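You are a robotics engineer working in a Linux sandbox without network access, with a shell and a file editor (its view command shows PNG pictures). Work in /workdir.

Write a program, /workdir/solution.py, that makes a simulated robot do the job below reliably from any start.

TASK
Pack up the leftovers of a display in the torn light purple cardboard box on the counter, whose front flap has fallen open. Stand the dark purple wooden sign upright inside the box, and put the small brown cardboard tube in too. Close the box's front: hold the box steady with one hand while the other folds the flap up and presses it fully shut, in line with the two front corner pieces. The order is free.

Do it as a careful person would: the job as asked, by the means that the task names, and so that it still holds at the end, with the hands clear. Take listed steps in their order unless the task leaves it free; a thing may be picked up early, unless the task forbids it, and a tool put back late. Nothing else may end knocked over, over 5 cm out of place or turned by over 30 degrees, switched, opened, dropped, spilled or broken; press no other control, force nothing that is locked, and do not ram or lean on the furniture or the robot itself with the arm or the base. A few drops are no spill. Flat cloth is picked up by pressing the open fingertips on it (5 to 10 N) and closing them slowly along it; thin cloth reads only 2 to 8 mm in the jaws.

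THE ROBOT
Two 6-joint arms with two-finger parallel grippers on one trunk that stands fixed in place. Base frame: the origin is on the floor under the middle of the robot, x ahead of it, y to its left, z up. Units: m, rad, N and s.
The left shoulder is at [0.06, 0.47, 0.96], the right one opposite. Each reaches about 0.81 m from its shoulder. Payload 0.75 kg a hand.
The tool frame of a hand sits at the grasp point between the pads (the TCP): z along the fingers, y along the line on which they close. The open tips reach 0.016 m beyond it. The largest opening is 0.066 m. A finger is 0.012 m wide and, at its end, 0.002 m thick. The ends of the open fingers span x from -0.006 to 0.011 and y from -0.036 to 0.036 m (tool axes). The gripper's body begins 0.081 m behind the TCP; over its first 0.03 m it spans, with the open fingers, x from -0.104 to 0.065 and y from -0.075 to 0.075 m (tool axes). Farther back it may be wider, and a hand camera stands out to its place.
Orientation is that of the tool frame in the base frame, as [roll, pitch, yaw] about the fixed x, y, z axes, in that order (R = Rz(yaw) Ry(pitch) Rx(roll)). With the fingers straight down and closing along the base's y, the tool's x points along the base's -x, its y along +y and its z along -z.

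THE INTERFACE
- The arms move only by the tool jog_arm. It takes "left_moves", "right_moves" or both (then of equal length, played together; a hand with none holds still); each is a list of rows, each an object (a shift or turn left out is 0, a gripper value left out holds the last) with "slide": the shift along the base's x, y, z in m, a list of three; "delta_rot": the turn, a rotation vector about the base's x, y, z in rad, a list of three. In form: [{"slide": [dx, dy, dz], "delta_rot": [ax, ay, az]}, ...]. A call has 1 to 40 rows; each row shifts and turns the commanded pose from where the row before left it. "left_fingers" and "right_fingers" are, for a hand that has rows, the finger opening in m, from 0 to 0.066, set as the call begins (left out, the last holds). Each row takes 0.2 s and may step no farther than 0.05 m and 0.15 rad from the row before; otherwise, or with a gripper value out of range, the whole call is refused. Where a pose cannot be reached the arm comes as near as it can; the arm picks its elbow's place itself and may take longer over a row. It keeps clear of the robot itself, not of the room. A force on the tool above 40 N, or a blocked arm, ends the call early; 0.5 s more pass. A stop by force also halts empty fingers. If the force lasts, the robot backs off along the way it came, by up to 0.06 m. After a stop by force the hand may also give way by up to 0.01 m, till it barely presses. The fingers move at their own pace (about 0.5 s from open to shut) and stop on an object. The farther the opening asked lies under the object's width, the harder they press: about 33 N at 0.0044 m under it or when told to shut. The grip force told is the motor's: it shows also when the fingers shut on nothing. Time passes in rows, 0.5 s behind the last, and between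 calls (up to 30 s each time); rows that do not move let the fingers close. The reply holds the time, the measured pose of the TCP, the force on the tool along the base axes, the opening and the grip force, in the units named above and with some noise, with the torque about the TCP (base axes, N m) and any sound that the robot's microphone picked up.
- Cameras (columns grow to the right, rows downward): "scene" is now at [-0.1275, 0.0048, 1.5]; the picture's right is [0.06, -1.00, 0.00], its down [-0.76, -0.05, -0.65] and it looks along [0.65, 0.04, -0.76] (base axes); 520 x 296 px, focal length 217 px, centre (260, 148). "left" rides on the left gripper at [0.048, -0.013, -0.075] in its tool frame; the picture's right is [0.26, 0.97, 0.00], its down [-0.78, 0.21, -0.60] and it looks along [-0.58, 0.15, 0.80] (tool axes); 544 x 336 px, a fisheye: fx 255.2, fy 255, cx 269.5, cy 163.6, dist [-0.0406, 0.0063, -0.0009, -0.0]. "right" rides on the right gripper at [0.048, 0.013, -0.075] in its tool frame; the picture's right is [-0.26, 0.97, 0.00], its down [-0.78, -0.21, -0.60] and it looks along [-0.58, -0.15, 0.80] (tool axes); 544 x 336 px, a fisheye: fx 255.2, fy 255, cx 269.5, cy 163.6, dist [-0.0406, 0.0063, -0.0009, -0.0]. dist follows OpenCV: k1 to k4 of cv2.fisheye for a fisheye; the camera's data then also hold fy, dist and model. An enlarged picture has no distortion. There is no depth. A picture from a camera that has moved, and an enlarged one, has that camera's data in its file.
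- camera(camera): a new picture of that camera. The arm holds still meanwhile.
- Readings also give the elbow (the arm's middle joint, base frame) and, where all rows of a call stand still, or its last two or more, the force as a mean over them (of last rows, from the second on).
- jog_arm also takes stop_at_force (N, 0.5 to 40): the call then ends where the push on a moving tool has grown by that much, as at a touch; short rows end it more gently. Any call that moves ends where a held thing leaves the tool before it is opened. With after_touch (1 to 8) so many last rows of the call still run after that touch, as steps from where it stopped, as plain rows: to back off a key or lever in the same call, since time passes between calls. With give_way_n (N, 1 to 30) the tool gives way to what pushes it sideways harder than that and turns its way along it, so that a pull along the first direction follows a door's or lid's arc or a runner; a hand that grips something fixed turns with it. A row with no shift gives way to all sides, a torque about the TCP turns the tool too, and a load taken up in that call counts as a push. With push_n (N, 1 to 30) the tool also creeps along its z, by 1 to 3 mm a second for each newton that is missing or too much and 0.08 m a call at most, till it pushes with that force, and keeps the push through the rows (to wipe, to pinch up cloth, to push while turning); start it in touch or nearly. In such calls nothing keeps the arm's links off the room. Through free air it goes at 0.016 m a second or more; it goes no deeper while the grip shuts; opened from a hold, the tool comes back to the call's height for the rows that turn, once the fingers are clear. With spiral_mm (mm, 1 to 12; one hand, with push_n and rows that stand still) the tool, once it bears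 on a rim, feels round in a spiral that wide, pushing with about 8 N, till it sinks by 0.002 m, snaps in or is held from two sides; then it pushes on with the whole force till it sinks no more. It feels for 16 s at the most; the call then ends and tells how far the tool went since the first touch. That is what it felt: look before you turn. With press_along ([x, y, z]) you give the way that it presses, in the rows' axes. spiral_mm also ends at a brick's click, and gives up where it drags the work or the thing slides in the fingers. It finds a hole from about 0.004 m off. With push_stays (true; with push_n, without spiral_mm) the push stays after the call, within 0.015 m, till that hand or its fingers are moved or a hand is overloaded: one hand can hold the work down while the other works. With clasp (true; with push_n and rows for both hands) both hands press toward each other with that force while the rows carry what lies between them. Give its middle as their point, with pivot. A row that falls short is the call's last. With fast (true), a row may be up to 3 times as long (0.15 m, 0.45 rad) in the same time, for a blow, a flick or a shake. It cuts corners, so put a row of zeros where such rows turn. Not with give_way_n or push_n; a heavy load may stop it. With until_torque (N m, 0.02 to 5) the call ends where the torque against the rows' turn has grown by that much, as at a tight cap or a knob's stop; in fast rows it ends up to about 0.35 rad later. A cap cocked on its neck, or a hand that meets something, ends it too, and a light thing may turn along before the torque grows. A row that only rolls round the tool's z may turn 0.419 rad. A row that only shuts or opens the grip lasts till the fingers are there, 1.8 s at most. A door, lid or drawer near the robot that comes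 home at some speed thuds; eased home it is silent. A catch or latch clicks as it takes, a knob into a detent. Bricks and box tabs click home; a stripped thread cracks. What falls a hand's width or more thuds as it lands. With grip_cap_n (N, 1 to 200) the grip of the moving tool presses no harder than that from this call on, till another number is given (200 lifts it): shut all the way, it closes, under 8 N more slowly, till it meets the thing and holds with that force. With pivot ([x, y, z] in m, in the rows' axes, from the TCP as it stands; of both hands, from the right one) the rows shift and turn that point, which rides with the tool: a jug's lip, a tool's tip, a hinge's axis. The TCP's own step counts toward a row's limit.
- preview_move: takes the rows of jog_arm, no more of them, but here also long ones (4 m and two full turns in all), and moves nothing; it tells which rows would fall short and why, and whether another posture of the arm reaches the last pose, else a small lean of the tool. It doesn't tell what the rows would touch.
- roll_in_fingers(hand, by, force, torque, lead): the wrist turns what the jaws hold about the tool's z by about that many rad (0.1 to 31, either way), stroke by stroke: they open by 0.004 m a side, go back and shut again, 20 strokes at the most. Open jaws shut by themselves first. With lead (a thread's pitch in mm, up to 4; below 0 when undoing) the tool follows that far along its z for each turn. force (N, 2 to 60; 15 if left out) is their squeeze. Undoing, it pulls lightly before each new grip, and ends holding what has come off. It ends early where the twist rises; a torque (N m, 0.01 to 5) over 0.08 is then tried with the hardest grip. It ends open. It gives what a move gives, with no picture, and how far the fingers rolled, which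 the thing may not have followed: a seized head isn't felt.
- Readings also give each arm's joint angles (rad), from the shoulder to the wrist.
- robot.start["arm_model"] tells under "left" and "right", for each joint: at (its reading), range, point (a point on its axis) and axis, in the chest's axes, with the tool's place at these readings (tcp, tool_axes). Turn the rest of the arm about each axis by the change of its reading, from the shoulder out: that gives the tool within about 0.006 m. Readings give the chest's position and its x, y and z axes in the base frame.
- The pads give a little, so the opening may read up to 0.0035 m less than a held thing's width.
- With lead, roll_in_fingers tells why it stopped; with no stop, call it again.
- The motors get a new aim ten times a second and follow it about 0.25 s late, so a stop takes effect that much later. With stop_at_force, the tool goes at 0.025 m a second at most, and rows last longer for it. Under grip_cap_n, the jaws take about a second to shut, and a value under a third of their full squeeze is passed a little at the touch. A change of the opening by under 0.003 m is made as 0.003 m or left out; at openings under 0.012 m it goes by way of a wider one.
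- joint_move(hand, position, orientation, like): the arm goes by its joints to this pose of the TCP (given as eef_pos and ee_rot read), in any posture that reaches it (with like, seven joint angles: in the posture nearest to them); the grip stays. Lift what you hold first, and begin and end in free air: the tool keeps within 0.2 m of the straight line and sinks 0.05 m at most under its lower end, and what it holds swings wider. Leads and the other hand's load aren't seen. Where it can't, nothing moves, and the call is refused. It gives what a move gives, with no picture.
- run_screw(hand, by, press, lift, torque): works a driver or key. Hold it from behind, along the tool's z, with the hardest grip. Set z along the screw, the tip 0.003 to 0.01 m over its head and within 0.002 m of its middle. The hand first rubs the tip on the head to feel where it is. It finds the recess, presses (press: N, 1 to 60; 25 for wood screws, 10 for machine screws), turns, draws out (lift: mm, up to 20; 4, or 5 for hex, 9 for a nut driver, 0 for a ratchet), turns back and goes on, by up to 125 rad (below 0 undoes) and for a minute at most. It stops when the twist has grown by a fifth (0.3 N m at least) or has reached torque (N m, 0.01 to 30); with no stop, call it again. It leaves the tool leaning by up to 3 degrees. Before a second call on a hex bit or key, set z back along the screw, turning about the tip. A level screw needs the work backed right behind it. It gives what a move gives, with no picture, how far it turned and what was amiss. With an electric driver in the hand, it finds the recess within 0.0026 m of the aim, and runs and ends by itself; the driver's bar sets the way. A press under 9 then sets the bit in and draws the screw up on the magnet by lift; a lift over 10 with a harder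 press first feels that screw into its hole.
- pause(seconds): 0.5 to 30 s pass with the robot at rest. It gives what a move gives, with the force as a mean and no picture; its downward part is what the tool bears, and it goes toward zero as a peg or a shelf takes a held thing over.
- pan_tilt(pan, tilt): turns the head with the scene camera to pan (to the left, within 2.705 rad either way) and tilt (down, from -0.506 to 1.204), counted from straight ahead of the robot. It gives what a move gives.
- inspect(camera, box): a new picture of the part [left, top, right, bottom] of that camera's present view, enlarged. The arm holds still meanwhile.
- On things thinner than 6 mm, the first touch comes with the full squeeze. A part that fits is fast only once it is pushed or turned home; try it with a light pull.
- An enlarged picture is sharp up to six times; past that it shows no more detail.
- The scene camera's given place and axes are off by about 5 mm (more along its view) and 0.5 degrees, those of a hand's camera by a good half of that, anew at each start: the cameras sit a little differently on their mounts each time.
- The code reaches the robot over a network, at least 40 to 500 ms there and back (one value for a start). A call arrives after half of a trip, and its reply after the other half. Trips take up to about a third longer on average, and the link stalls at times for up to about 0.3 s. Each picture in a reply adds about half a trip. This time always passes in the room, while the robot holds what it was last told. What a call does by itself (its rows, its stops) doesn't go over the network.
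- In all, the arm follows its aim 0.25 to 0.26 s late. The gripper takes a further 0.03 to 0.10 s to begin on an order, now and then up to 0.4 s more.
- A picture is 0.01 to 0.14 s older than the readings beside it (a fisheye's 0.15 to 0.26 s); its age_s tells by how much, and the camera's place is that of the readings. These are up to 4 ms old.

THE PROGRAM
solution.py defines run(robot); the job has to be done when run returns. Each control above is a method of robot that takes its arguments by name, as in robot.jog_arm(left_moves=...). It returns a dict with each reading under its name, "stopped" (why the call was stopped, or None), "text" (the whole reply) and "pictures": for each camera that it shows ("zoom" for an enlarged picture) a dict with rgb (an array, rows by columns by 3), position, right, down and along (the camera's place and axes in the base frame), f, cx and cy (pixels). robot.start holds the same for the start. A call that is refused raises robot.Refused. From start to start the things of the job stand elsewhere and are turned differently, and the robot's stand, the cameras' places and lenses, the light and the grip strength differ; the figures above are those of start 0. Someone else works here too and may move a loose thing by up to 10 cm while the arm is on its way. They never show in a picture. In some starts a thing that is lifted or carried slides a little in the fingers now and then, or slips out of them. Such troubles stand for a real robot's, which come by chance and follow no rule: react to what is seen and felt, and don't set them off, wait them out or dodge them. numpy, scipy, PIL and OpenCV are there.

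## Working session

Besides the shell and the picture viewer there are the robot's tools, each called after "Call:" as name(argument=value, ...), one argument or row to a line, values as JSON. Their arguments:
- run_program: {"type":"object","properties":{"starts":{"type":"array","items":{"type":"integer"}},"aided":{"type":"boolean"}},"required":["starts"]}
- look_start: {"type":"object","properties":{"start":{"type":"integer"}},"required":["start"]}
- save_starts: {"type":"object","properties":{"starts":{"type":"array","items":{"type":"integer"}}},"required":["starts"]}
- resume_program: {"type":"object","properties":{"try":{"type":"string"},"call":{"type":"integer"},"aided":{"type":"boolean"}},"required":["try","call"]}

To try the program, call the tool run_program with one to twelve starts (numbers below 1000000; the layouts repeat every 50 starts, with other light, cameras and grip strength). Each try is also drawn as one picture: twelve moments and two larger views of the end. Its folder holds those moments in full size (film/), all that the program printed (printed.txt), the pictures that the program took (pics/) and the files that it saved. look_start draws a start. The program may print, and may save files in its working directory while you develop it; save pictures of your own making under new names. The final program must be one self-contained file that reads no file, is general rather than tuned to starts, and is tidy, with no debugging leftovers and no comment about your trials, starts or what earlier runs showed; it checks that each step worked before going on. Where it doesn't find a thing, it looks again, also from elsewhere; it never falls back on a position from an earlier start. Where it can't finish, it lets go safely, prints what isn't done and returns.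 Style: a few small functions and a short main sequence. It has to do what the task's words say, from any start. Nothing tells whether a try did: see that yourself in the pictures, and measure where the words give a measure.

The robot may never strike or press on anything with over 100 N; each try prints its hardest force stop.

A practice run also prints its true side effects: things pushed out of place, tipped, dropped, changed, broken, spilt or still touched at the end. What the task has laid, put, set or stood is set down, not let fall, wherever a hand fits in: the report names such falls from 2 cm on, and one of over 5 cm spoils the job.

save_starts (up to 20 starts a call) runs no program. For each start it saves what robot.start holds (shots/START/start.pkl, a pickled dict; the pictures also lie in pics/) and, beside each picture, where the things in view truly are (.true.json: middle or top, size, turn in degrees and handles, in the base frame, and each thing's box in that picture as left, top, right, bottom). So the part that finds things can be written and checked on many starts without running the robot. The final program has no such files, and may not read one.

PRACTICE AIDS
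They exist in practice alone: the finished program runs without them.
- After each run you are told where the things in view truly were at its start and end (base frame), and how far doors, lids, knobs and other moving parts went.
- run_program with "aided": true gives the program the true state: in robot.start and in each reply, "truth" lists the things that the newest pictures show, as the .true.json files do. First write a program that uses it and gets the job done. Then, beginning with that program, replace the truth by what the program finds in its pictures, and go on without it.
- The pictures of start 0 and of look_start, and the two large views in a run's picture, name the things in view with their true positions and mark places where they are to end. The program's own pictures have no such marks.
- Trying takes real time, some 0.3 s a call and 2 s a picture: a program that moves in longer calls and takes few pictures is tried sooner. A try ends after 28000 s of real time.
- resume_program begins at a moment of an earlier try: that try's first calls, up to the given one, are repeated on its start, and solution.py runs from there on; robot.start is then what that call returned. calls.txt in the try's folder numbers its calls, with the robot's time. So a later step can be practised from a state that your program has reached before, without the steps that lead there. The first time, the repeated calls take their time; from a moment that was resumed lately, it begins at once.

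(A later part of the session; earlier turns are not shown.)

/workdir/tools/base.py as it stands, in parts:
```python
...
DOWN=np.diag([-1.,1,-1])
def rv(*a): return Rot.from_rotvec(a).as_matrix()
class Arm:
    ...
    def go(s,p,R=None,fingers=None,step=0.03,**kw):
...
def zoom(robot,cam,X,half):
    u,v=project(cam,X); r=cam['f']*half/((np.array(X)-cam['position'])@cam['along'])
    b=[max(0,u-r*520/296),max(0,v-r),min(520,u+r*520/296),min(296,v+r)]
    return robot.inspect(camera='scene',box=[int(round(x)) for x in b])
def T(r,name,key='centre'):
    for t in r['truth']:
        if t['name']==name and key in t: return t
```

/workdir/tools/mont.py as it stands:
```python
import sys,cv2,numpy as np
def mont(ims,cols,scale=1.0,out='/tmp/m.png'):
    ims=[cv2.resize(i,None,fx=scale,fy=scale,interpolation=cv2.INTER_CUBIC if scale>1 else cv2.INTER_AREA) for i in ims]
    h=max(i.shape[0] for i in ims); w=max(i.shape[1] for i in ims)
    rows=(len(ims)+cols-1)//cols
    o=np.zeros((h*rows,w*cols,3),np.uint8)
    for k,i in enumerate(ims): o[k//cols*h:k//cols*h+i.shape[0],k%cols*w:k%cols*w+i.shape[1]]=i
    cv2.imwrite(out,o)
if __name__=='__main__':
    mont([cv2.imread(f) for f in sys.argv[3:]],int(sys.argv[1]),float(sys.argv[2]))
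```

```bash
cd /workdir && cat > /tmp/c.py <<'E'
import pickle,sys,cv2,numpy as np
sys.path.insert(0,'/workdir/tools')
from mont import mont
np.set_printoptions(precision=2,suppress=True)
d=pickle.load(open(f'/workdir/runs/007_start7/data.pkl','rb'))
def at(k,x,y):
    im=d['views'][k]['zoom']['rgb'];u=int((x-k%4*381)/.7);v=int((y-k//4*381)/.7)
    return im[v-2:v+3,u-2:u+3].reshape(-1,3).mean(0)
def show(n,c,w):
    q=np.log(c/w);print(f'{n:18s}',c.round(0),'L %.2f  rg %.2f bg %.2f'%(q[1],q[0]-q[1],q[2]-q[1]))
w=at(1,620,80)
for n,a in dict(c0=(0,100,120),c1=(1,450,60),c2=(2,1060,60),c2s=(2,960,138),c3=(3,1300,40),c4=(4,100,450),c5=(5,520,480),flap=(0,240,80),side=(2,970,180),side1=(1,560,220),piece=(1,605,200),flap3=(3,1330,100),piece3=(3,1215,150),piece4=(4,160,660),floor=(0,230,140),back=(0,240,240),dark=(2,1020,280),tube=(1,500,100),blue=(2,820,100),blue1=(1,410,200),finger=(0,330,140),finger2=(0,340,230),wall=(3,1350,330),printer=(2,905,300)).items(): show(n,at(*a),w)
w=at(6,900,440)
for n,a in dict(c=(7,1300,470),c8=(8,250,850),c10=(10,1000,820),side=(7,1310,560),signface=(6,1100,470),signtop=(6,1050,470),signback=(7,1270,400),foot=(7,1306,400),signtop11=(11,1255,880),stain=(7,1368,510)).items(): show(n,at(*a),w)
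for s,ox,P in ((13,0,dict(c=(150,860),back=(270,740),top=(250,665),edge=(225,750),foot=(300,815),piece=(500,820),tube=(255,1045),dev=(100,775),scr=(100,640))),(38,520,dict(c=(680,840),back=(780,740),top=(764,650),edge=(768,780),foot=(803,800),piece=(885,800),tube=(775,1050),inside=(950,650),floor=(980,800),blue=(900,990),stain=(820,733))),(4,1040,dict(c=(1150,760),face=(1305,640),top=(1292,655),edge=(1273,760),foot=(1300,805),piece=(1330,630),flap=(1450,730),tube=(1278,1030),floor=(1450,630),blue=(1400,920)))):
    e=pickle.load(open(f'/workdir/runs/006_start{s}/data.pkl','rb')); print(s)
    im=np.vstack([e[k]['rgb'] for k in ('over','box','sign','tube')])
    g=lambda x,y:im[y-2:y+3,x-ox-2:x-ox+3].reshape(-1,3).mean(0)
    w=g(*P['c'])
    for n,a in P.items(): show(n,g(*a),w)
E
python3 /tmp/c.py
```

```text
c0                 [156. 143. 122.] L -0.20  rg 0.01 bg -0.03
c1                 [155. 141. 119.] L -0.21  rg 0.01 bg -0.04
c2                 [190. 176. 155.] L 0.01  rg -0.01 bg -0.01
c2s                [112. 100.  84.] L -0.55  rg 0.02 bg -0.05
c3                 [158. 145. 126.] L -0.18  rg 0.00 bg -0.02
c4                 [107.  95.  80.] L -0.61  rg 0.04 bg -0.05
c5                 [95. 82. 69.] L -0.75  rg 0.06 bg -0.06
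flap               [152. 137. 152.] L -0.24  rg 0.02 bg 0.23
side               [87. 73. 74.] L -0.87  rg 0.09 bg 0.13
side1              [89. 74. 74.] L -0.85  rg 0.10 bg 0.12
piece              [125. 108. 117.] L -0.48  rg 0.07 bg 0.21
flap3              [149. 133. 146.] L -0.27  rg 0.03 bg 0.22
piece3             [77. 65. 67.] L -0.99  rg 0.08 bg 0.16
piece4             [106.  92. 100.] L -0.64  rg 0.07 bg 0.22
floor              [85. 63. 44.] L -1.02  rg 0.22 bg -0.22
back               [64. 43. 27.] L -1.40  rg 0.31 bg -0.36
dark               [48. 30. 15.] L -1.77  rg 0.39 bg -0.55
tube               [98. 69. 41.] L -0.93  rg 0.28 bg -0.40
blue               [60. 67. 85.] L -0.95  rg -0.20 bg 0.35
blue1              [34. 42. 58.] L -1.43  rg -0.29 bg 0.44
finger             [38. 33. 28.] L -1.67  rg 0.06 bg -0.04
finger2            [18. 14. 11.] L -2.54  rg 0.18 bg -0.13
wall               [165. 143. 117.] L -0.20  rg 0.06 bg -0.08
printer            [59. 58. 49.] L -1.10  rg -0.07 bg -0.05
c                  [188. 182. 168.] L -0.04  rg -0.00 bg 0.01
c8                 [171. 163. 149.] L -0.15  rg 0.01 bg -0.00
c10                [174. 168. 151.] L -0.12  rg 0.00 bg -0.02
side               [131. 119. 135.] L -0.46  rg 0.07 bg 0.22
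signface           [162. 159. 166.] L -0.17  rg -0.02 bg 0.13
signtop            [60. 50. 58.] L -1.33  rg 0.15 bg 0.24
signback           [117. 113. 111.] L -0.51  rg -0.00 bg 0.07
foot               [42. 35. 42.] L -1.69  rg 0.17 bg 0.28
signtop11          [51. 39. 51.] L -1.56  rg 0.22 bg 0.34
stain              [138. 122.  99.] L -0.44  rg 0.09 bg -0.12
13
c                  [185. 179. 162.] L 0.00  rg 0.00 bg 0.00
back               [117. 111. 112.] L -0.48  rg 0.02 bg 0.11
top                [170. 168. 178.] L -0.06  rg -0.02 bg 0.15
edge               [148. 144. 147.] L -0.22  rg -0.00 bg 0.11
foot               [50. 41. 52.] L -1.48  rg 0.17 bg 0.35
piece              [136. 123. 139.] L -0.38  rg 0.07 bg 0.22
tube               [116.  85.  55.] L -0.74  rg 0.28 bg -0.33
dev                [49. 51. 47.] L -1.25  rg -0.09 bg -0.00
scr                [38. 21. 19.] L -2.17  rg 0.59 bg 0.04
38
c                  [202. 211. 199.] L 0.00  rg 0.00 bg 0.00
back               [123. 125. 133.] L -0.53  rg 0.03 bg 0.12
top                [182. 195. 214.] L -0.08  rg -0.02 bg 0.15
edge               [148. 155. 163.] L -0.31  rg -0.00 bg 0.11
foot               [48. 46. 55.] L -1.53  rg 0.10 bg 0.25
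piece              [136. 133. 155.] L -0.47  rg 0.07 bg 0.21
tube               [90. 72. 48.] L -1.07  rg 0.27 bg -0.35
inside             [66. 54. 39.] L -1.37  rg 0.26 bg -0.27
floor              [88. 75. 59.] L -1.03  rg 0.21 bg -0.19
blue               [40. 54. 75.] L -1.36  rg -0.27 bg 0.39
stain              [147. 142. 120.] L -0.39  rg 0.07 bg -0.11
4
c                  [206. 186. 161.] L 0.00  rg 0.00 bg 0.00
face               [46. 32. 36.] L -1.75  rg 0.25 bg 0.26
top                [189. 174. 173.] L -0.07  rg -0.02 bg 0.14
edge               [132. 117. 111.] L -0.47  rg 0.02 bg 0.09
foot               [46. 35. 39.] L -1.67  rg 0.17 bg 0.26
piece              [108.  89.  94.] L -0.74  rg 0.10 bg 0.20
flap               [166. 145. 156.] L -0.25  rg 0.04 bg 0.22
tube               [76. 51. 29.] L -1.29  rg 0.29 bg -0.41
floor              [84. 59. 41.] L -1.14  rg 0.24 bg -0.23
blue               [36. 40. 49.] L -1.54  rg -0.20 bg 0.35
```

```bash
cd /workdir && cat > tools/ba2.py <<'E'
import pickle,numpy as np,cv2,sys,io,contextlib
sys.path.insert(0,'tools')
with contextlib.redirect_stdout(io.StringIO()):
    from ba import *
from mont import mont
from scipy.ndimage import map_coordinates
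P0=dict(zip(names,s.x[:3*len(names)].reshape(-1,3)));C=s.x[3*len(names):].reshape(-1,6).copy()
P0['QL']=np.array([-.08,.079,0]);P0['QR']=np.array([-.072,-.085,0])
for n in ('EL','ER'):P0[n][2]=.004
names=list(P0)
for k,c in ((4,3),(8,5)):
    obs.append((d['views'][k]['zoom'],(0.431,-0.05,0),{},'hand'));C=np.vstack([C,C[c]])
e=pickle.load(open('runs/007_start25/data.pkl','rb'))
for p,pose in ((d['box'],(.431,-.05,0)),(e['box'],(.431,0,0))):
    obs.append((p,pose,{},'head'));C=np.vstack([C,np.zeros(6)])
def masks(p):
    im=np.log(cv2.GaussianBlur(p['rgb'].astype(np.float32),(0,0),0.8)+1)
    L,rg,bg=im[...,1],im[...,0]-im[...,1],im[...,2]-im[...,1]
    m=(L>np.percentile(L,70))&(rg+bg<0.05)
    L=L-np.median(L[m]);rg=rg-np.median(rg[m]);bg=bg-np.median(bg[m])
    st=lambda x,a,b:np.clip((x-a)/(b-a),0,1)
    return dict(p=st(bg,0.0,.14)*st(rg,-.08,-.03),b=st(rg-bg,.12,.42)*st(-bg,.05,.12),f=cv2.dilate(((L<-1.5)&(rg-bg<.4)&(bg<.15)).astype(np.float32),np.ones((7,7))))
MS=[masks(o[0]) for o in obs]
# counter-clockwise seen from the visible side
F=[('p','FLB QL PL FLT','1011'),('p','QR FRB FRT PR','1110'),('p','BLB FLB FLT BLT','1111'),('p','FRB BRB BRT FRT','1111'),('p','EL ER IR IL','1111'),('b','BLB BRB BRT BLT','0010'),('b','FLB BLB BLT FLT','0010'),('b','BRB FRB FRT BRT','0010'),('p','FLB QL PL FLT','0200'),('p','QR FRB FRT PR','0003')]
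def proj(i,c,X):
    p,pose=obs[i][:2];t,R=cam(p,c);Rz=Rot.from_euler('z',pose[2],degrees=True).as_matrix()
    q=(X@Rz.T+[pose[0],pose[1],.86]-t)@R
    return q[:,:2]/q[:,2:]*p['f']+[p['cx']-.5,p['cy']-.5]
X=np.array([P0[n] for n in names]);X0=X.copy()
for it,rng in enumerate((25,18,12,8,5,4,3)):
    data=[]
    for i in range(len(obs)):
        uv=proj(i,C[i],X);W=[];N=[];O=[]
        for cl,vs,use in F:
            ix=[names.index(v) for v in vs.split()];q=uv[ix]
            if np.sum(q[:,0]*np.roll(q[:,1],-1)-q[:,1]*np.roll(q[:,0],-1))>-300:continue
            for j in range(4):
                if use[j]=='0':continue
                a,b=ix[j],ix[(j+1)%4];dv=uv[b]-uv[a];n=np.array([dv[1],-dv[0]])/np.linalg.norm(dv)
                ts={'1':np.linspace(.1,.9,14),'2':np.linspace(.5,.9,8),'3':np.linspace(.1,.5,8)}[use[j]]
                if names[a]=='IR':ts=np.r_[.05:.25:6j,.75:.95:6j]
                for t in ts:
                    c=uv[a]+t*dv;k=np.arange(-rng,rng+.1,.25) if (i in (9,10,11,12) or rng<9) else np.arange(-8,8.1,.25);pts=c+k[:,None]*n
                    m=map_coordinates(MS[i][cl],pts.T[::-1],order=1,cval=np.nan)
                    if np.isnan(m).any():continue
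                    g=np.convolve(np.gradient(m),np.hanning(13),'same');kk=g.argmax()
                    if g[kk]<.4 or map_coordinates(MS[i]['f'],pts[kk][::-1,None],order=0)[0]:continue
                    w=np.zeros(len(X));w[a]=1-t;w[b]=t;W.append(w);N.append(n);O.append(n@pts[kk])
        data.append((np.array(W),np.array(N),np.array(O)))
    def res(x):
        Xs=x[:X.size].reshape(-1,3);Cs=x[X.size:].reshape(-1,6);r=[]
        for i,(W,N,O) in enumerate(data):
            r.append(((proj(i,Cs[i],W@Xs)*N).sum(1)-O)/.7)
            r.append(3*Cs[i]/([.006]*3+[.01]*3 if obs[i][3]=='head' else [.015]*3+[.08]*3))
        r.append(np.array([Xs[names.index(n)][2]/.0002 for n in ('FLB','FRB','BLB','BRB','QL','QR')]))
        r.append((Xs-X0).ravel()/(.01 if it>1 else .0002))
        r.append([(max(Xs[names.index('BLT')][2],Xs[names.index('BRT')][2])-.168)/.0003])
        return np.concatenate(r)
    s=least_squares(res,np.r_[X.ravel(),C.ravel()],loss='cauchy' if it>2 else 'soft_l1',x_scale=.001,max_nfev=25)
    X=s.x[:X.size].reshape(-1,3);C=s.x[X.size:].reshape(-1,6)
    print(rng,np.median(np.abs(s.fun)),[len(x[2]) for x in data])
for n,p in zip(names,X):print(n,p)
ims=[]
for i,((p,pose,o,kind),c) in enumerate(zip(obs,C)):
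    tip=0.09*p['along']; print(kind,c[:3],np.degrees(c[3:]).round(1),'tcp err',c[:3]+Rot.from_rotvec(c[3:]).apply(tip)-tip)
    im=p['rgb'][...,::-1].copy();uv=proj(i,c,X)
    for cl,vs,use in F[:6]: cv2.polylines(im,[(uv[[names.index(v) for v in vs.split()]]*16).astype(np.int32)],True,(0,255,0),1,cv2.LINE_AA,4)
    if kind=='hand':ims.append(im)
mont(ims,4,.7)
E
python3 tools/ba2.py
```

```text
25 0.4101889334551093 [126, 95, 72, 88, 166, 101, 171, 168, 156, 53, 40, 155, 153]
18 0.4015782895424991 [126, 92, 72, 88, 163, 100, 168, 164, 157, 62, 40, 159, 153]
12 0.37701932688029116 [124, 93, 72, 88, 163, 100, 169, 164, 157, 64, 40, 159, 153]
8 0.3432231390020288 [125, 92, 73, 88, 160, 99, 168, 162, 156, 63, 40, 170, 158]
5 0.3484431647492313 [125, 90, 73, 87, 159, 98, 169, 164, 154, 62, 40, 172, 166]
4 0.3498268782196387 [125, 90, 73, 89, 159, 98, 169, 164, 151, 62, 38, 170, 166]
3 0.35011254453138463 [122, 89, 69, 86, 158, 97, 169, 165, 148, 61, 40, 170, 166]
FLB [-0.0815  0.1139 -0.0001]
FRB [-0.0703 -0.1314  0.0001]
FLT [-0.082   0.1143  0.1423]
FRT [-0.0687 -0.1307  0.1465]
BLB [ 0.0674  0.129  -0.    ]
BRB [ 0.0778 -0.1245 -0.    ]
BLT [0.0674 0.1264 0.1681]
BRT [ 0.0765 -0.124   0.1666]
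EL [-0.1411  0.0697  0.0047]
ER [-0.1353 -0.085   0.0049]
IL [-0.0867  0.0658  0.0324]
IR [-0.083  -0.0855  0.0323]
PL [-0.0832  0.0765  0.1478]
PR [-0.0704 -0.0885  0.1437]
QL [-0.079   0.0715  0.    ]
QR [-0.0724 -0.0841  0.    ]
hand [ 0.0036  0.0054 -0.0085] [-2.9 -0.3 -6.8] tcp err [ 0.0018 -0.0031 -0.0073]
hand [-0.0014  0.0027 -0.0057] [-2.4 -0.1 -6.5] tcp err [ 0.0021 -0.005  -0.0068]
hand [-0.0004 -0.0003 -0.0027] [-2.3  0.8 -6.3] tcp err [ 0.004  -0.0049 -0.0049]
hand [ 0.0066  0.0054 -0.0052] [ 1.8  0.7 -5.5] tcp err [ 0.0074 -0.0017 -0.0059]
hand [-0.0027 -0.0002 -0.0033] [ 0.5 -0.8 -4.1] tcp err [-0.0042 -0.0025 -0.003 ]
hand [ 0.0067 -0.0006 -0.0008] [ 0.7 -0.  -4.7] tcp err [ 0.0024 -0.0007 -0.0015]
head [-0.0086 -0.0042  0.0055] [-0.3  0.1  0.6] tcp err [-0.0087 -0.004   0.0054]
head [-0.0112  0.0012  0.0078] [ 0.5 -0.2  0. ] tcp err [-0.0109  0.0018  0.0081]
head [-0.0008 -0.0123  0.0048] [ 0.1  1.3 -0.1] tcp err [-0.0024 -0.0122  0.0036]
hand [ 0.0131  0.0042 -0.0019] [ 3.9 -1.1 -4.2] tcp err [ 0.012  -0.0018 -0.0014]
hand [-0.0021  0.0023 -0.0015] [ 0.7 -0.4 -4.7] tcp err [-0.0023 -0.0011 -0.0012]
head [ 0.0038 -0.0001 -0.0015] [0.1 0.  0.3] tcp err [ 0.0037  0.0004 -0.0016]
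head [ 0.0052  0.0001 -0.0013] [ 0.3  0.1 -0. ] tcp err [ 0.0052  0.0004 -0.0014]
```

View /tmp/m.png

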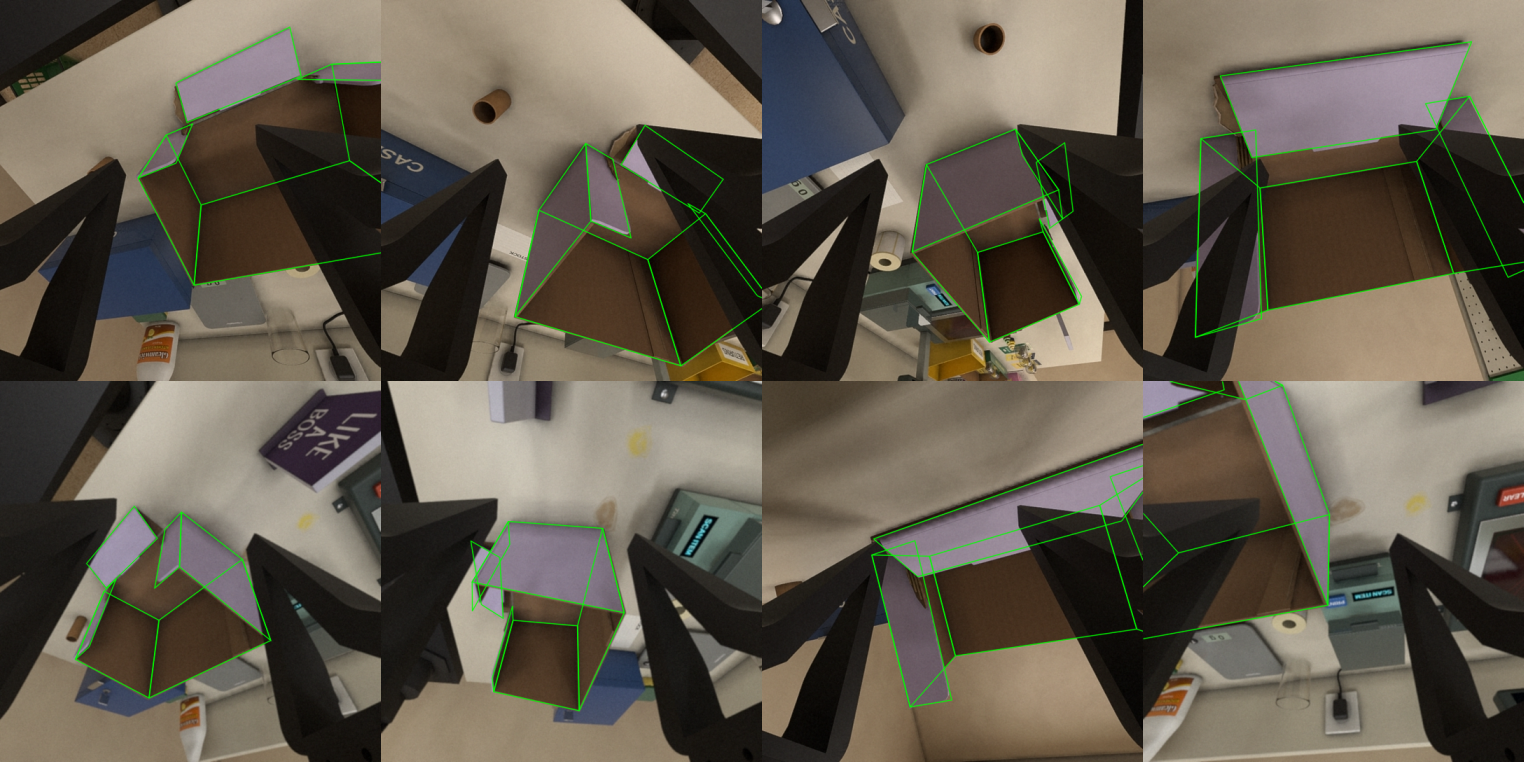

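```bash
cd /workdir && mkdir -p parts && cat > parts/a_geom.py <<'E'
"""Pack the sign and the tube into the torn box, then shut its front flap.

Things are found by matching their outlines to colour edges in the pictures. The head
camera places them on the counter; before a hand touches anything, its own camera
measures how far the hand truly is from its readings. Poses are 4 x 4 matrices.
"""
import cv2
import numpy as np
from scipy.spatial import cKDTree
from scipy.spatial.transform import Rotation

COUNTER = 0.86
LILAC, PALE, PURPLE, BROWN, BLUE, BLACK = range(6)
random = np.random.default_rng(0)


# ---------------------------------------------------------------- geometry

def shift(x=0.0, y=0.0, z=0.0):
    vector = np.stack(np.broadcast_arrays(x, y, z), -1)
    pose = np.tile(np.eye(4), vector.shape[:-1] + (1, 1))
    pose[..., :3, 3] = vector
    return pose


def turn(x=0.0, y=0.0, z=0.0):
    vector = np.stack(np.broadcast_arrays(x, y, z), -1)
    pose = np.tile(np.eye(4), vector.shape[:-1] + (1, 1))
    pose[..., :3, :3] = Rotation.from_rotvec(vector).as_matrix()
    return pose


def carry(pose, points):
    """Points of a frame, given in the frame that the pose (or each of the poses) lies in."""
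    return points @ np.swapaxes(pose[..., :3, :3], -1, -2) + pose[..., None, :3, 3]


def nudge(pose, step):
    """The pose shifted by step[:3] and turned on the spot by step[3:], both in base axes."""
    step = np.asarray(step, float)
    moved = turn(*step.T[3:]) @ pose
    moved[..., :3, 3] = pose[..., :3, 3] + step[..., :3]
    return moved


def step_between(start, end):
    spin = Rotation.from_matrix(end[:3, :3] @ start[:3, :3].T).as_rotvec()
    return np.r_[end[:3, 3] - start[:3, 3], spin]


# ---------------------------------------------------------------- what things look like

class Shape:
    """A thing's coloured faces, each listed anticlockwise, sampled along their edges."""

    def __init__(self, name, faces, spacing):
        self.name, self.faces = name, faces
        samples = []
        for colour, corners in faces:
            corners = np.array(corners, float)
            normal = np.cross(corners[1] - corners[0], corners[2] - corners[1])
            for a, b in zip(corners, np.roll(corners, -1, 0)):
                count = int(np.ceil(np.linalg.norm(b - a) / spacing))
                piece = (b - a) / count
                samples += [(a + (i + 0.5) * piece, piece, normal, colour) for i in range(count)]
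        self.points, self.pieces, self.normals, self.colours = map(np.array, zip(*samples))


def prism(colour, outline, bottom, top, front=None):
    sides = [[(*a, bottom), (*b, bottom), (*b, top), (*a, top)]
             for a, b in zip(outline, outline[1:] + outline[:1])]
    ends = [[(*a, top) for a in outline], [(*a, bottom) for a in outline[::-1]]]
    return [(colour if front is None else front, sides[0])] + [(colour, f) for f in sides[1:] + ends]


def rectangle(x0, x1, y0, y1):
    return [(x0, y0), (x1, y0), (x1, y1), (x0, y1)]


def wall(a, b):
    """Both faces of a wall of the box, from its two top corners."""
    outside = [(*a[:2], 0), (*b[:2], 0), b, a]
    return [(LILAC, outside), (BROWN, outside[::-1])]


# The box's frame lies on the counter in the middle of the flap's hinge; x points into the box.
RIM = [(0.002, -0.079, 0.143), (0.002, -0.122, 0.144), (0.147, -0.122, 0.166),
       (0.148, 0.127, 0.167), (0.0, 0.120, 0.142), (-0.001, 0.081, 0.145)]
WALLS = [face for i in range(5) for face in wall(RIM[i], RIM[i + 1])]
FLAP = [(-0.060, 0.078, 0.005), (-0.061, -0.075, 0.005), (-0.009, -0.077, 0.032), (-0.007, 0.073, 0.032)]
BOX = Shape("box", WALLS + [(LILAC, FLAP)], 0.015)
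SIGN = Shape("sign", prism(PURPLE, rectangle(-0.044, 0.044, -0.014, 0.022), 0, 0.007)
             + prism(PALE, rectangle(-0.042, 0.042, -0.004, 0.004), 0.007, 0.14, PURPLE), 0.012)
RING = [(0.0127 * np.cos(a), 0.0127 * np.sin(a)) for a in np.arange(16) * np.pi / 8]
TUBE = Shape("tube", prism(BROWN, RING, -0.027, 0.027), 0.012)
CASH_BOX = Shape("cash box", prism(BLUE, rectangle(-0.09, 0.09, -0.125, 0.125), 0, 0.093), 0.03)

E
cat > parts/b_see.py <<'E'

# ---------------------------------------------------------------- seeing

def ramp(value, low, high):
    return np.clip((value - low) / (high - low), 0, 1)


def colour_masks(rgb, white):
    """How much each pixel has of each colour, judged against the counter's white."""
    smooth = cv2.GaussianBlur(rgb.astype(np.float32), (0, 0), 0.8)
    red, green, blue = np.moveaxis(np.log(smooth / white + 0.02), -1, 0)
    violet, warm = red + blue - 2 * green, red - blue
    cool = ramp(blue - green, -0.02, 0.03) * ramp(red - green, -0.10, -0.05)
    light = ramp(green, -1.25, -1.0)
    lilac = cool * light * ramp(violet, 0.10, 0.20)
    pale = cool * light * ramp(violet, 0.03, 0.08) * ramp(violet, 0.22, 0.17)
    purple = ramp(blue - green, 0.08, 0.16) * ramp(red - green, -0.02, 0.06) * (1 - light)
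    brown = ramp(warm, 0.18, 0.40) * ramp(violet, 0.25, 0.12) * ramp(red - green, 0.08, 0.15)
    navy = ramp(warm, -0.15, -0.40) * ramp(blue - green, 0.1, 0.2) * ramp(red - green, -0.03, -0.1)
    black = ramp(green, -1.0, -1.4) * (1 - np.maximum.reduce([purple, brown, navy]))
    return np.float32([lilac, pale, purple, brown, navy, black])


class View:
    """One undistorted picture, against which poses of a shape can be scored."""

    def __init__(self, picture, white=None):
        self.rgb, self.focal = picture["rgb"], picture["f"]
        self.centre = np.array([picture["cx"], picture["cy"]]) - 0.5
        self.pose = shift(*picture["position"])
        self.pose[:3, :3] = np.transpose([picture["right"], picture["down"], picture["along"]])
        self.white = self.counter_colour() if white is None else white
        self.masks = colour_masks(self.rgb, self.white)
        hidden = cv2.erode(self.masks[BLACK], np.ones((3, 3)))
        self.clear = np.float32(cv2.dilate(hidden, np.ones((7, 7))) < 0.5)
        self.slopes = {}

    def pixels(self, points):
        local = carry(np.linalg.inv(self.pose), points)
        return local[:, :2] / np.maximum(local[:, 2:], 1e-3) * self.focal + self.centre

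    def counter_colour(self):
        spots = np.mgrid[0.28:0.48:0.01, -0.45:0.55:0.01, COUNTER:COUNTER + 1].reshape(3, -1).T
        column, row = self.pixels(spots).astype(int).T
        inside = (column >= 0) & (column < self.rgb.shape[1]) & (row >= 0) & (row < self.rgb.shape[0])
        colours = cv2.blur(self.rgb.astype(np.float32), (5, 5))[row[inside], column[inside]]
        colours = colours[colours[:, 1] > 0.8 * np.percentile(colours[:, 1], 90)]
        return np.median(colours / colours[:, 1:2], 0) * np.median(colours[:, 1])

    def slope(self, blur):
        """The masks' gradients, stacked in one image; a full edge has strength 1."""
        if blur not in self.slopes:
            weight = cv2.GaussianBlur(self.clear, (0, 0), blur) + 1e-3
            layers = []
            for mask in self.masks:
                down, right = np.gradient(cv2.GaussianBlur(mask * self.clear, (0, 0), blur) / weight)
                gain = 2.5 * np.hypot(blur, 1.0) * self.clear
                layers.append(np.dstack([right * gain, down * gain, self.clear]))
            self.slopes[blur] = np.float32(np.vstack(layers))
        return self.slopes[blur]

    def match(self, shape, poses, blur):
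        """For each pose: the length of outline that lies on its colours' edges, and that in view."""
        local = np.float32(np.linalg.inv(self.pose) @ poses)
        x, y, z = np.moveaxis(local[:, :3, :3] @ np.float32(shape.points.T) + local[:, :3, 3:], 1, 0)
        dx, dy, dz = np.moveaxis(local[:, :3, :3] @ np.float32(shape.pieces.T), 1, 0)
        nx, ny, nz = np.moveaxis(local[:, :3, :3] @ np.float32(shape.normals.T), 1, 0)
        shown = (nx * x + ny * y + nz * z < 0) & (z > 0.02)
        z = np.maximum(z, 0.02)
        x, y = x / z, y / z
        column, row = x * self.focal + float(self.centre[0]), y * self.focal + float(self.centre[1])
        height, width = self.clear.shape
        shown &= (column > 1) & (column < width - 2) & (row > 1) & (row < height - 2)
        edge = cv2.remap(self.slope(blur), column, row + np.float32(shape.colours * height), cv2.INTER_LINEAR)
        across, down = (dx - x * dz) * shown, (dy - y * dz) * shown
        found = edge[..., 0] * down - edge[..., 1] * across
        return found.sum(1), (np.hypot(across, down) * edge[..., 2]).sum(1)

    def share(self, shape, pose):
        """The share of the shape's outline that the picture bears out."""
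        found, length = self.match(shape, pose[None], 1.5)
        return float(found[0] / (length[0] + 0.02))


def evolve(score, steps, spread, blurs):
    """The best of the steps, bred on through ever sharper pictures."""
    for blur in blurs:
        for _ in range(5):
            marks = np.concatenate([score(steps[i:i + 500], blur) for i in range(0, len(steps), 500)])
            best = steps[np.argsort(-marks)[:40]]
            a, b, c = best[random.integers(len(best), size=(3, 460))]
            mixed = (b - c) * random.uniform(0, 1, (460, 1)) ** 2
            jitter = random.normal(size=a.shape) * spread * blur * random.uniform(0, 1, (460, 1))
            steps = np.vstack([best, a + mixed + jitter])
    return best[0]


def search(view, shape, rest, span, blurs=(4, 2, 1), count=30000):
    """The shape's best pose within span (x, y, yaw) of the resting pose given."""
    span = np.array([span[0], span[1], 0, 0, 0, span[2]])
    pixel = np.linalg.norm(view.pose[:3, 3] - rest[:3, 3]) / view.focal
    spread = np.sign(span) * pixel * [1, 1, 1, 0, 0, 15]
    best = evolve(lambda steps, blur: view.match(shape, nudge(rest, steps), blur)[0],
                  random.uniform(-1, 1, (count, 6)) * span, spread, blurs)
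    return nudge(rest, best)

E
cat > tools/lib.py <<'E'
import glob,pickle,sys,time,json
sys.path.insert(0,'/workdir/tools')
from mont import mont
for f in sorted(glob.glob('/workdir/parts/[a-y]_*.py')): exec(compile(open(f).read(),f,'exec'))
np.set_printoptions(precision=4,suppress=True,linewidth=160)
def draw(view,items,im=None):
    im=view.rgb[...,::-1].copy() if im is None else im
    for shape,pose,*col in items:
        for c,f in shape.faces:
            P=carry(pose,np.array(f,float))
            if np.cross(P[1]-P[0],P[2]-P[1])@(P[0]-view.pose[:3,3])<0 and (carry(np.linalg.inv(view.pose),P)[:,2]>0.01).all():
                cv2.polylines(im,[(view.pixels(P)*16).astype(np.int32)],True,col[0] if col else (0,255,0),1,cv2.LINE_AA,4)
    return im
def maskim(view):
    cols=np.array([[255,120,255],[255,255,255],[160,0,110],[0,110,200],[255,60,0],[0,70,0]])
    return np.clip(np.einsum('chw,ck->hwk',view.masks[:6],cols),0,255).astype(np.uint8)
def truth_poses(things):
    o={}
    for t in things:
        y=np.radians(t.get('yaw',0))
        if t['name']=='torn display box' and 'top' in t: o['box']=shift(*t['top'][:2],COUNTER)@turn(z=y+np.pi/2)@shift(-0.076,-0.007)@turn(z=0.04)
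        if t['name']=='desk sign': o['sign']=shift(*t['centre'][:2],COUNTER)@turn(z=y)@shift(0,-0.004)
        if t['name']=='spent label core': o['tube']=shift(*t['centre'])
        if t['name']=='cash box': o['cash']=shift(*t['centre'][:2],COUNTER)
    return o
E
cat > /tmp/t1.py <<'E'
exec(open('/workdir/tools/lib.py').read())
ims=[]
for r in ('006_start13','006_start38','006_start4','007_start7','007_start25'):
    d=pickle.load(open(f'/workdir/runs/{r}/data.pkl','rb'));T=truth_poses(d['truth'])
    v=View(d['over']);it=[]
    for k,sh,z,ya in (('box',BOX,0,.6),('sign',SIGN,0,np.pi),('tube',TUBE,.027,0),('cash',CASH_BOX,0,.1)):
        t=time.time();p=search(v,sh,shift(.42,-.03,COUNTER+z),(.24,.5,ya));it.append((sh,p));s=v.share(sh,p)
        if k in d:
            v2=View(d[k],v.white);p=search(v2,sh,p,(.01,.01,min(ya,.2)),count=500)
            if k=='sign': im2=draw(v2,[(sh,p)])
        print(r,k,round(s,2),round(v2.share(sh,p),2),step_between(T[k],p)[[0,1,5]] if k in T else '',round(time.time()-t,1))
    ims+=[draw(v,it),maskim(v),im2]
mont(ims,3)
E
python3 /tmp/t1.py
```

```text
006_start13 box 0.47 0.42 [ 0.0015 -0.0051  0.0052] 1.1
006_start13 sign 0.33 0.31 [-0.0016 -0.0086 -0.0324] 0.5
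006_start13 tube 0.16 0.15 [ 0.0035 -0.0048  0.    ] 0.6
006_start13 cash 0.33 0.0 [0.0005 0.0034 0.0038] 0.3
006_start38 box 0.51 0.47 [ 0.0042  0.0019 -0.0156] 1.0
006_start38 sign 0.35 0.34 [ 0.0077 -0.0007 -0.0246] 0.5
006_start38 tube 0.15 0.16 [0.0023 0.0001 0.    ] 0.5
006_start38 cash 0.4 0.21  0.2
006_start4 box 0.41 0.26 [0.0179 0.0121 0.0062] 1.0
006_start4 sign 0.46 0.45 [ 0.0172  0.0088 -0.0026] 0.5
006_start4 tube 0.18 0.19 [0.0204 0.0063 0.    ] 0.5
006_start4 cash 0.47 0.36 [0.0268 0.0045 0.0042] 0.3
007_start7 box 0.51 0.4 [-0.0015 -0.0049 -0.007 ] 1.0
007_start7 sign 0.42 0.44 [-0.0029 -0.0042  0.0596] 0.5
007_start7 tube 0.17 0.19 [-0.0027 -0.0085  0.    ] 0.5
007_start7 cash 0.45 0.68 [ 0.0005 -0.0094  0.0015] 0.2
007_start25 box 0.51 0.41 [-0.0026 -0.0033  0.0061] 1.2
007_start25 sign 0.53 0.35 [-0.006  -0.0046  0.0091] 0.6
007_start25 tube 0.18 0.2 [-0.001  -0.0085  0.    ] 0.5
007_start25 cash 0.44 0.0  0.2
```

View /tmp/m.png

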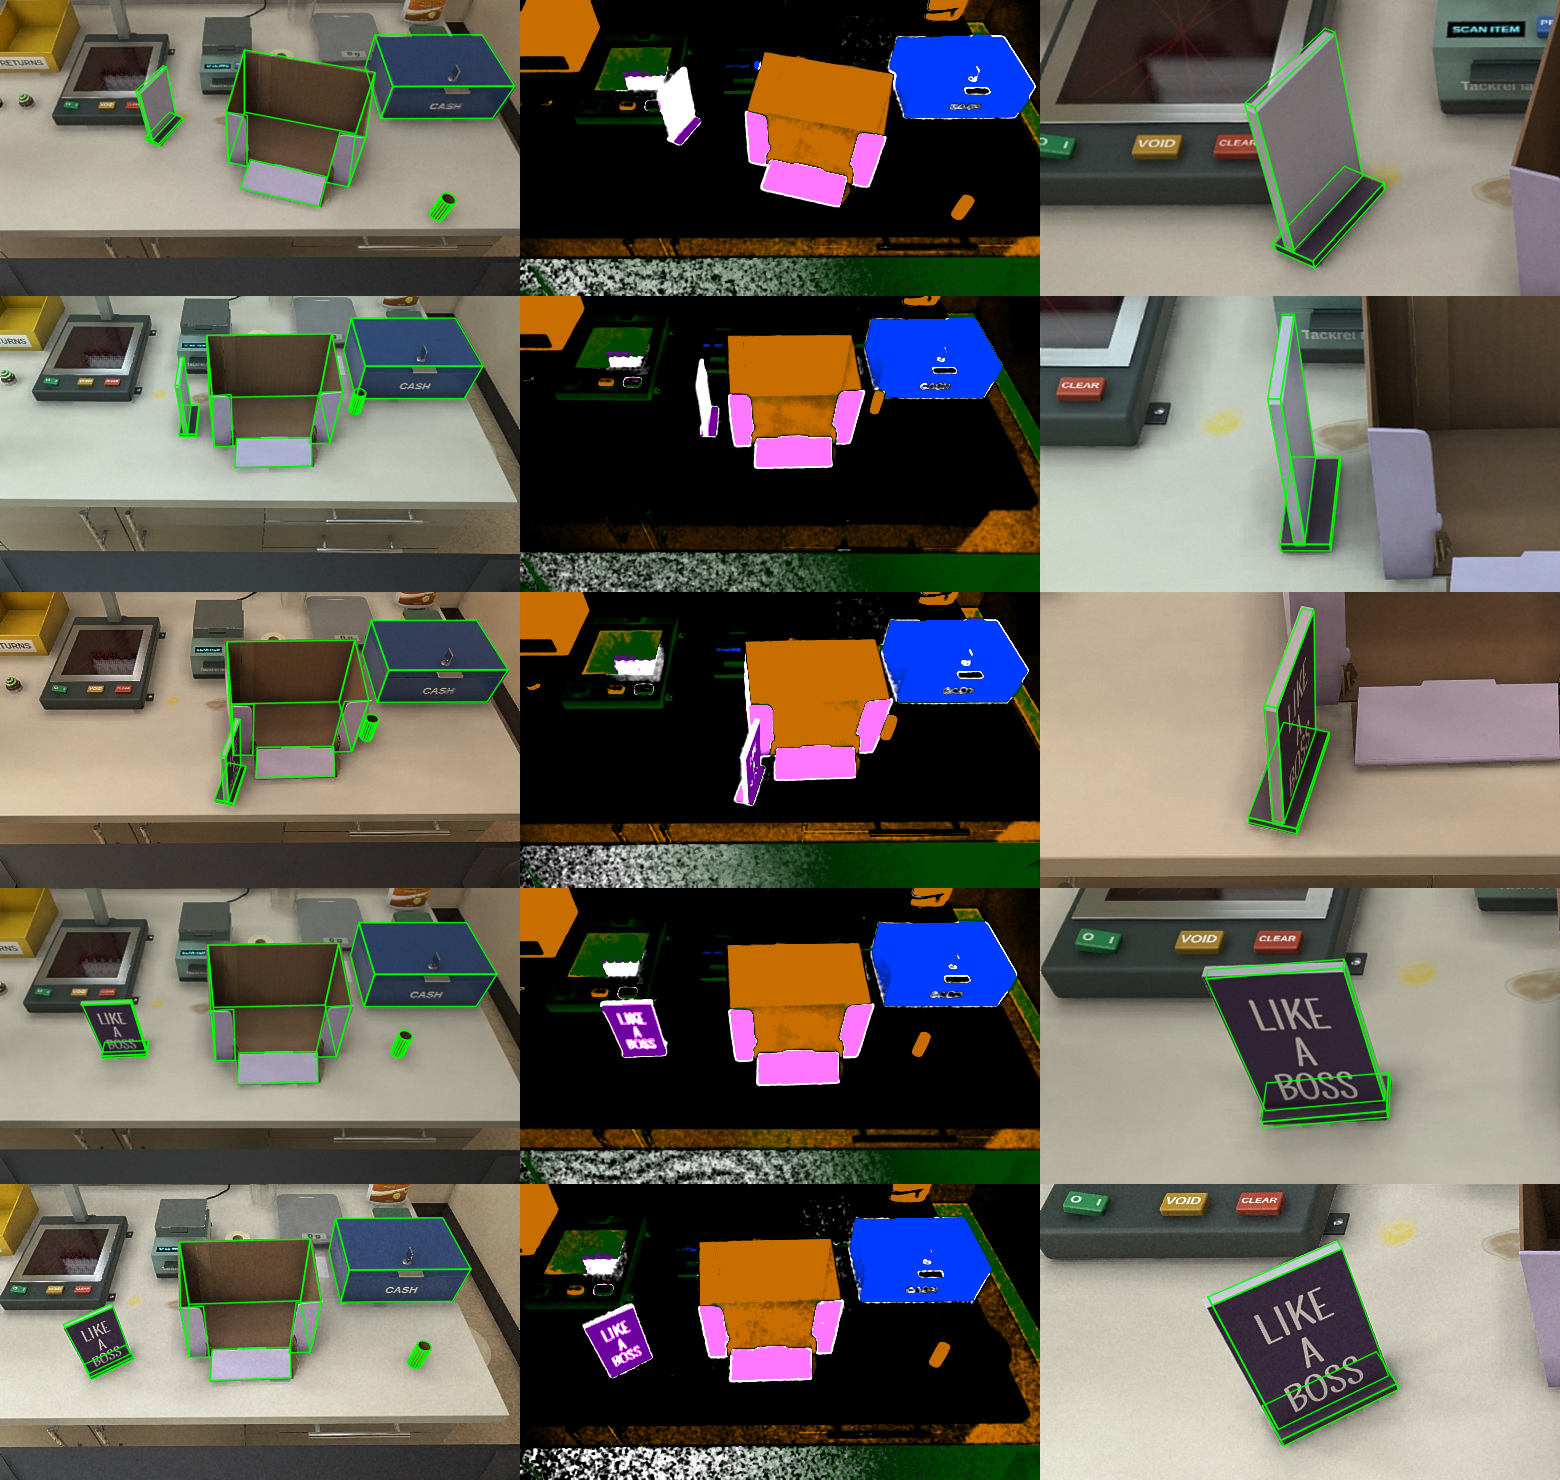

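```bash
cd /workdir && python3 - <<'E'
import re
s=open('parts/a_geom.py').read()
a=s.index('class Shape');b=s.index('def prism')
s=s[:a]+'''class Shape:
    """A thing's coloured faces, each listed anticlockwise, sampled along their edges."""

    def __init__(self, name, faces, spacing):
        self.name, self.faces = name, faces
        edges = {}
        for colour, corners in faces:
            normal = np.cross(np.subtract(corners[1], corners[0]), np.subtract(corners[2], corners[1]))
            for a, b in zip(corners, corners[1:] + corners[:1]):
                edges[colour, a, b] = normal, edges.pop((colour, b, a), [np.zeros(3)])[0]
        samples = []
        for (colour, a, b), normals in edges.items():
            count = int(np.ceil(np.linalg.norm(np.subtract(b, a)) / spacing))
            piece = np.subtract(b, a) / count
            samples += [([a + (i + 0.5) * piece, piece, *normals], colour) for i in range(count)]
        vectors, self.colours = map(np.float32, zip(*samples))
        self.points, self.pieces, *self.normals = np.swapaxes(vectors, 0, 1)


'''+s[b:]
open('parts/a_geom.py','w').write(s)
s=open('parts/b_see.py').read()
a=s.index('        x, y, z = np.moveaxis(local');b=s.index('    def share')
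s=s[:a]+'''        axes = local[:, :3, :3]
        points = axes @ shape.points.T + local[:, :3, 3:]
        left, right = (np.float32(np.sum((axes @ normal.T) * points, 1) < 0) for normal in shape.normals)
        depth = np.maximum(points[:, 2], 1e-3)
        x, y = points[:, 0] / depth, points[:, 1] / depth
        column, row = x * self.focal + float(self.centre[0]), y * self.focal + float(self.centre[1])
        height, width = self.clear.shape
        weight = (left - right) * ((column > 1) & (column < width - 2) & (row > 1) & (row < height - 2))
        dx, dy, dz = np.moveaxis(axes @ shape.pieces.T, 1, 0) * weight
        across, down = dx - x * dz, dy - y * dz
        edge = cv2.remap(self.slope(blur), column, row + shape.colours * height, cv2.INTER_LINEAR)
        found = edge[..., 0] * down - edge[..., 1] * across
        return found.sum(1), (np.hypot(across, down) * edge[..., 2]).sum(1)

'''+s[b:]
s=s.replace("return np.float32([lilac, pale, purple, brown, navy, black])","""masks = np.float32([lilac, pale, purple, brown, navy, black])
    return np.array([cv2.morphologyEx(mask, cv2.MORPH_OPEN, np.ones((3, 3))) for mask in masks])""")
open('parts/b_see.py','w').write(s)
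E
cat > /tmp/t2.py <<'E'
exec(open('/workdir/tools/lib.py').read())
from scipy.optimize import least_squares
# hand-marked sign corners in the head zooms: (sx, which y, which z)
def par(p,k):
    w,t,y0,y1,h,lean,fw=p
    sx,ky,kz=k
    if ky in 'FB': return [sx*fw,y0 if ky=='F' else y1,0 if kz==0 else h]
    return [sx*w,(-t if ky=='f' else t)+(lean if kz==2 else 0),h if kz==1 else .14]
O=[]
d=pickle.load(open('/workdir/runs/006_start38/data.pkl','rb'))
O.append((d,(520,592),{(1,'f',2):(751,698),(1,'b',2):(763,698),(-1,'f',2):(762,612),(-1,'b',2):(774,612),(1,'F',0):(763,847),(1,'B',0):(811,847),(-1,'B',1):(819,756),(1,'f',1):(776,841),(1,'b',1):(787,841),(-1,'b',1):(795,756)}))
d=pickle.load(open('/workdir/runs/006_start13/data.pkl','rb'))
O.append((d,(0,592),{(1,'f',2):(208,700),(1,'b',2):(217,705),(-1,'f',2):(286,625),(-1,'b',2):(295,629),(1,'F',0):(236,841),(1,'B',0):(277,857),(-1,'B',1):(343,776),(1,'f',1):(247,839),(1,'b',1):(256,843),(-1,'b',1):(324,768)}))
d=pickle.load(open('/workdir/runs/006_start4/data.pkl','rb'))
O.append((d,(1040,592),{(-1,'b',2):(1266,703),(-1,'f',2):(1278,705),(1,'b',2):(1303,606),(1,'f',2):(1314,609),(-1,'B',0):(1249,825),(-1,'F',0):(1297,833),(1,'F',1):(1327,731),(-1,'b',1):(1272,823),(-1,'f',1):(1283,824)}))
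p=json.load(open('/workdir/runs/004_start0/pics/003_zoom.json'));p['rgb']=d['sign']['rgb']
k={(1,'f',2):(300,1044),(1,'b',2):(321,1044),(-1,'f',2):(363,871),(-1,'b',2):(381,871),(1,'F',0):(349,1222),(1,'B',0):(428,1228),(1,'B',1):(426,1220),(-1,'B',1):(471,1058),(1,'f',1):(369,1216),(1,'b',1):(387,1217),(-1,'b',1):(434,1056)}
O.append(({'sign':p,'truth':json.load(open('/workdir/shots/0/pics/000_scene.true.json'))['things']},(0,816/1.5),{a:np.array(b)/1.5 for a,b in k.items()}))
V=[View(d['sign'],np.ones(3)*200) for d,_,_ in O]
def res(x):
    r=[(x[3]-x[2]-.036)*1e4,(max(x[6],x[0])-.044)*1e4]
    for i,(d,off,o) in enumerate(O):
        e=x[7+6*i:13+6*i];T=nudge(truth_poses(d['truth'])['sign'],e)
        r+=list((V[i].pixels(carry(T,np.array([par(x[:7],k) for k in o])))+.5+off-np.array(list(o.values()))).ravel())+list(e/[.01,.01,.01,.007,.007,.01])
    return r
s=least_squares(res,np.r_[.044,.004,-.014,.022,.007,0,.044,np.zeros(24)]);print(s.x[:7],np.std(s.fun));print(s.x[7:].reshape(-1,6))
ims=[]
for s in range(8):
  for h in ('left','right'):
    d=pickle.load(open(f'/workdir/shots/{s}/start.pkl','rb'));ims.append(d['pictures'][h]['rgb'][50:190,150:390,::-1])
mont(ims,4,1.4)
E
python3 /tmp/t2.py
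```

```text
[ 0.0433  0.0039 -0.0144  0.0215  0.0066 -0.0005  0.044 ] 0.7575830506129755
[[ 0.0119 -0.0003 -0.0059  0.003   0.0053 -0.0018]
 [ 0.0152 -0.0044 -0.018  -0.0009 -0.0001 -0.0148]
 [ 0.0164  0.0097  0.0015  0.0059  0.0131  0.0121]
 [ 0.0095 -0.0081  0.0056  0.0027 -0.0126 -0.009 ]]
```

View /tmp/m.png

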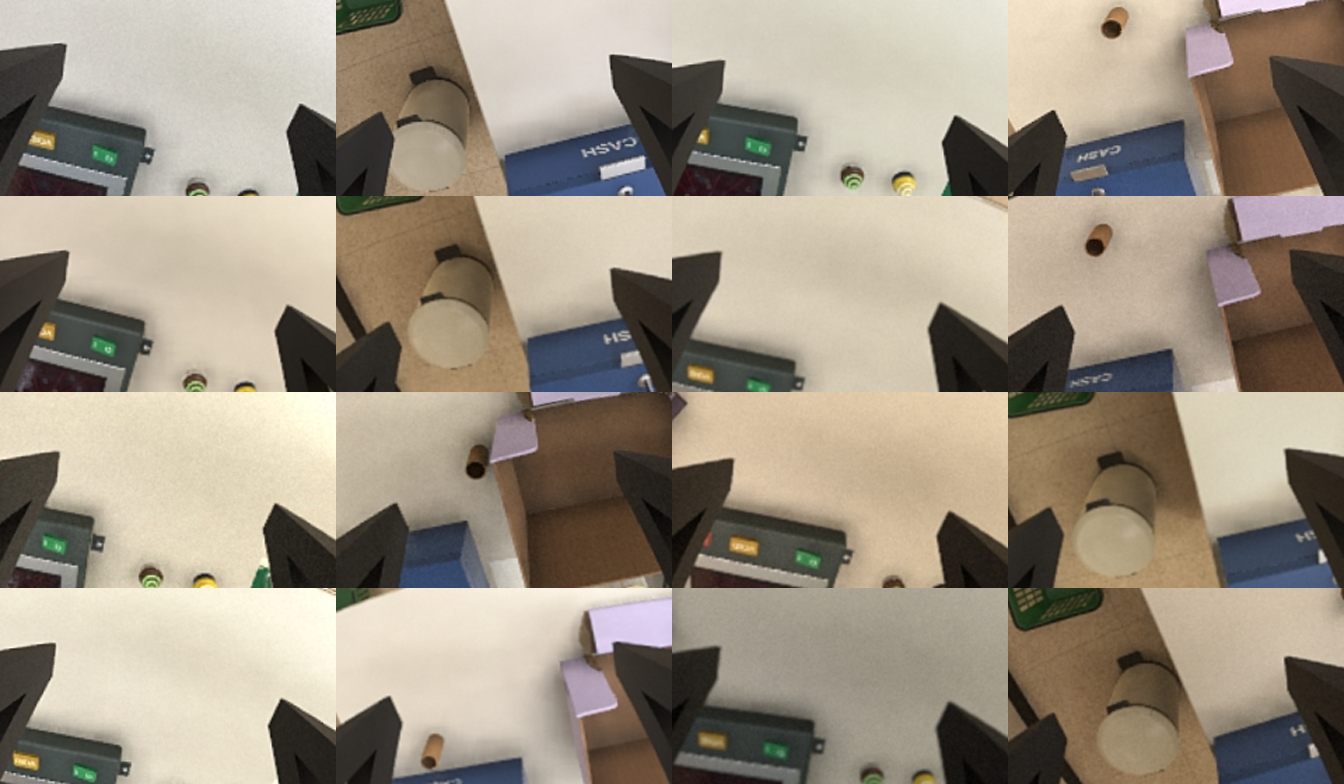

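```bash
cd /workdir && cat tools/base.py > solution.py; cat >> solution.py <<'E'
def run(robot):
    R=Arm(robot,'right')
    robot.pan_tilt(pan=-0.6,tilt=0.6)
    cam=robot.camera(camera='scene')['pictures']['scene']
    out=[]
    p=np.array([0.33,-0.33,1.02])
    d=p+[0.04,-0.03,0.05]-cam['position']; d/=np.linalg.norm(d)
    s=np.cross([0,0,1],d); s/=np.linalg.norm(s); 
    p=np.array([0.40,-0.15,1.15]); d=p-cam['position']; d/=np.linalg.norm(d); s=np.cross([0,0,1],d); s/=np.linalg.norm(s)
    d=p-0.08*s-cam['position']; d/=np.linalg.norm(d); s=np.cross([0,0,1],d); s/=np.linalg.norm(s)
    R.go([0.36,-0.3,1.15],rv(0,0,1.0)@rv(0,-0.6,0)@DOWN)
    for Q in (np.stack([np.cross(-d,s),-d,s],1),np.stack([d,np.cross(s,d),s],1)):
        r=R.go(p,Q)
        out.append((r,zoom(robot,cam,p-0.1*s,0.13)['pictures']['zoom'],zoom(robot,cam,p-0.04*s,0.06)['pictures']['zoom']))
    r=robot.jog_arm(right_moves=[{'slide':[0.02,0.02,0]}]*25)
    print([l for l in r['text'].split('\n') if not l.startswith(('left','chest','head','right_'))],list(r), r['stopped'])
    print(robot.preview_move(right_moves=[{'slide':[0.2,0.2,0]}]))
    pickle.dump(out,open('data.pkl','wb'))
E
```

```text
(no output)
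```

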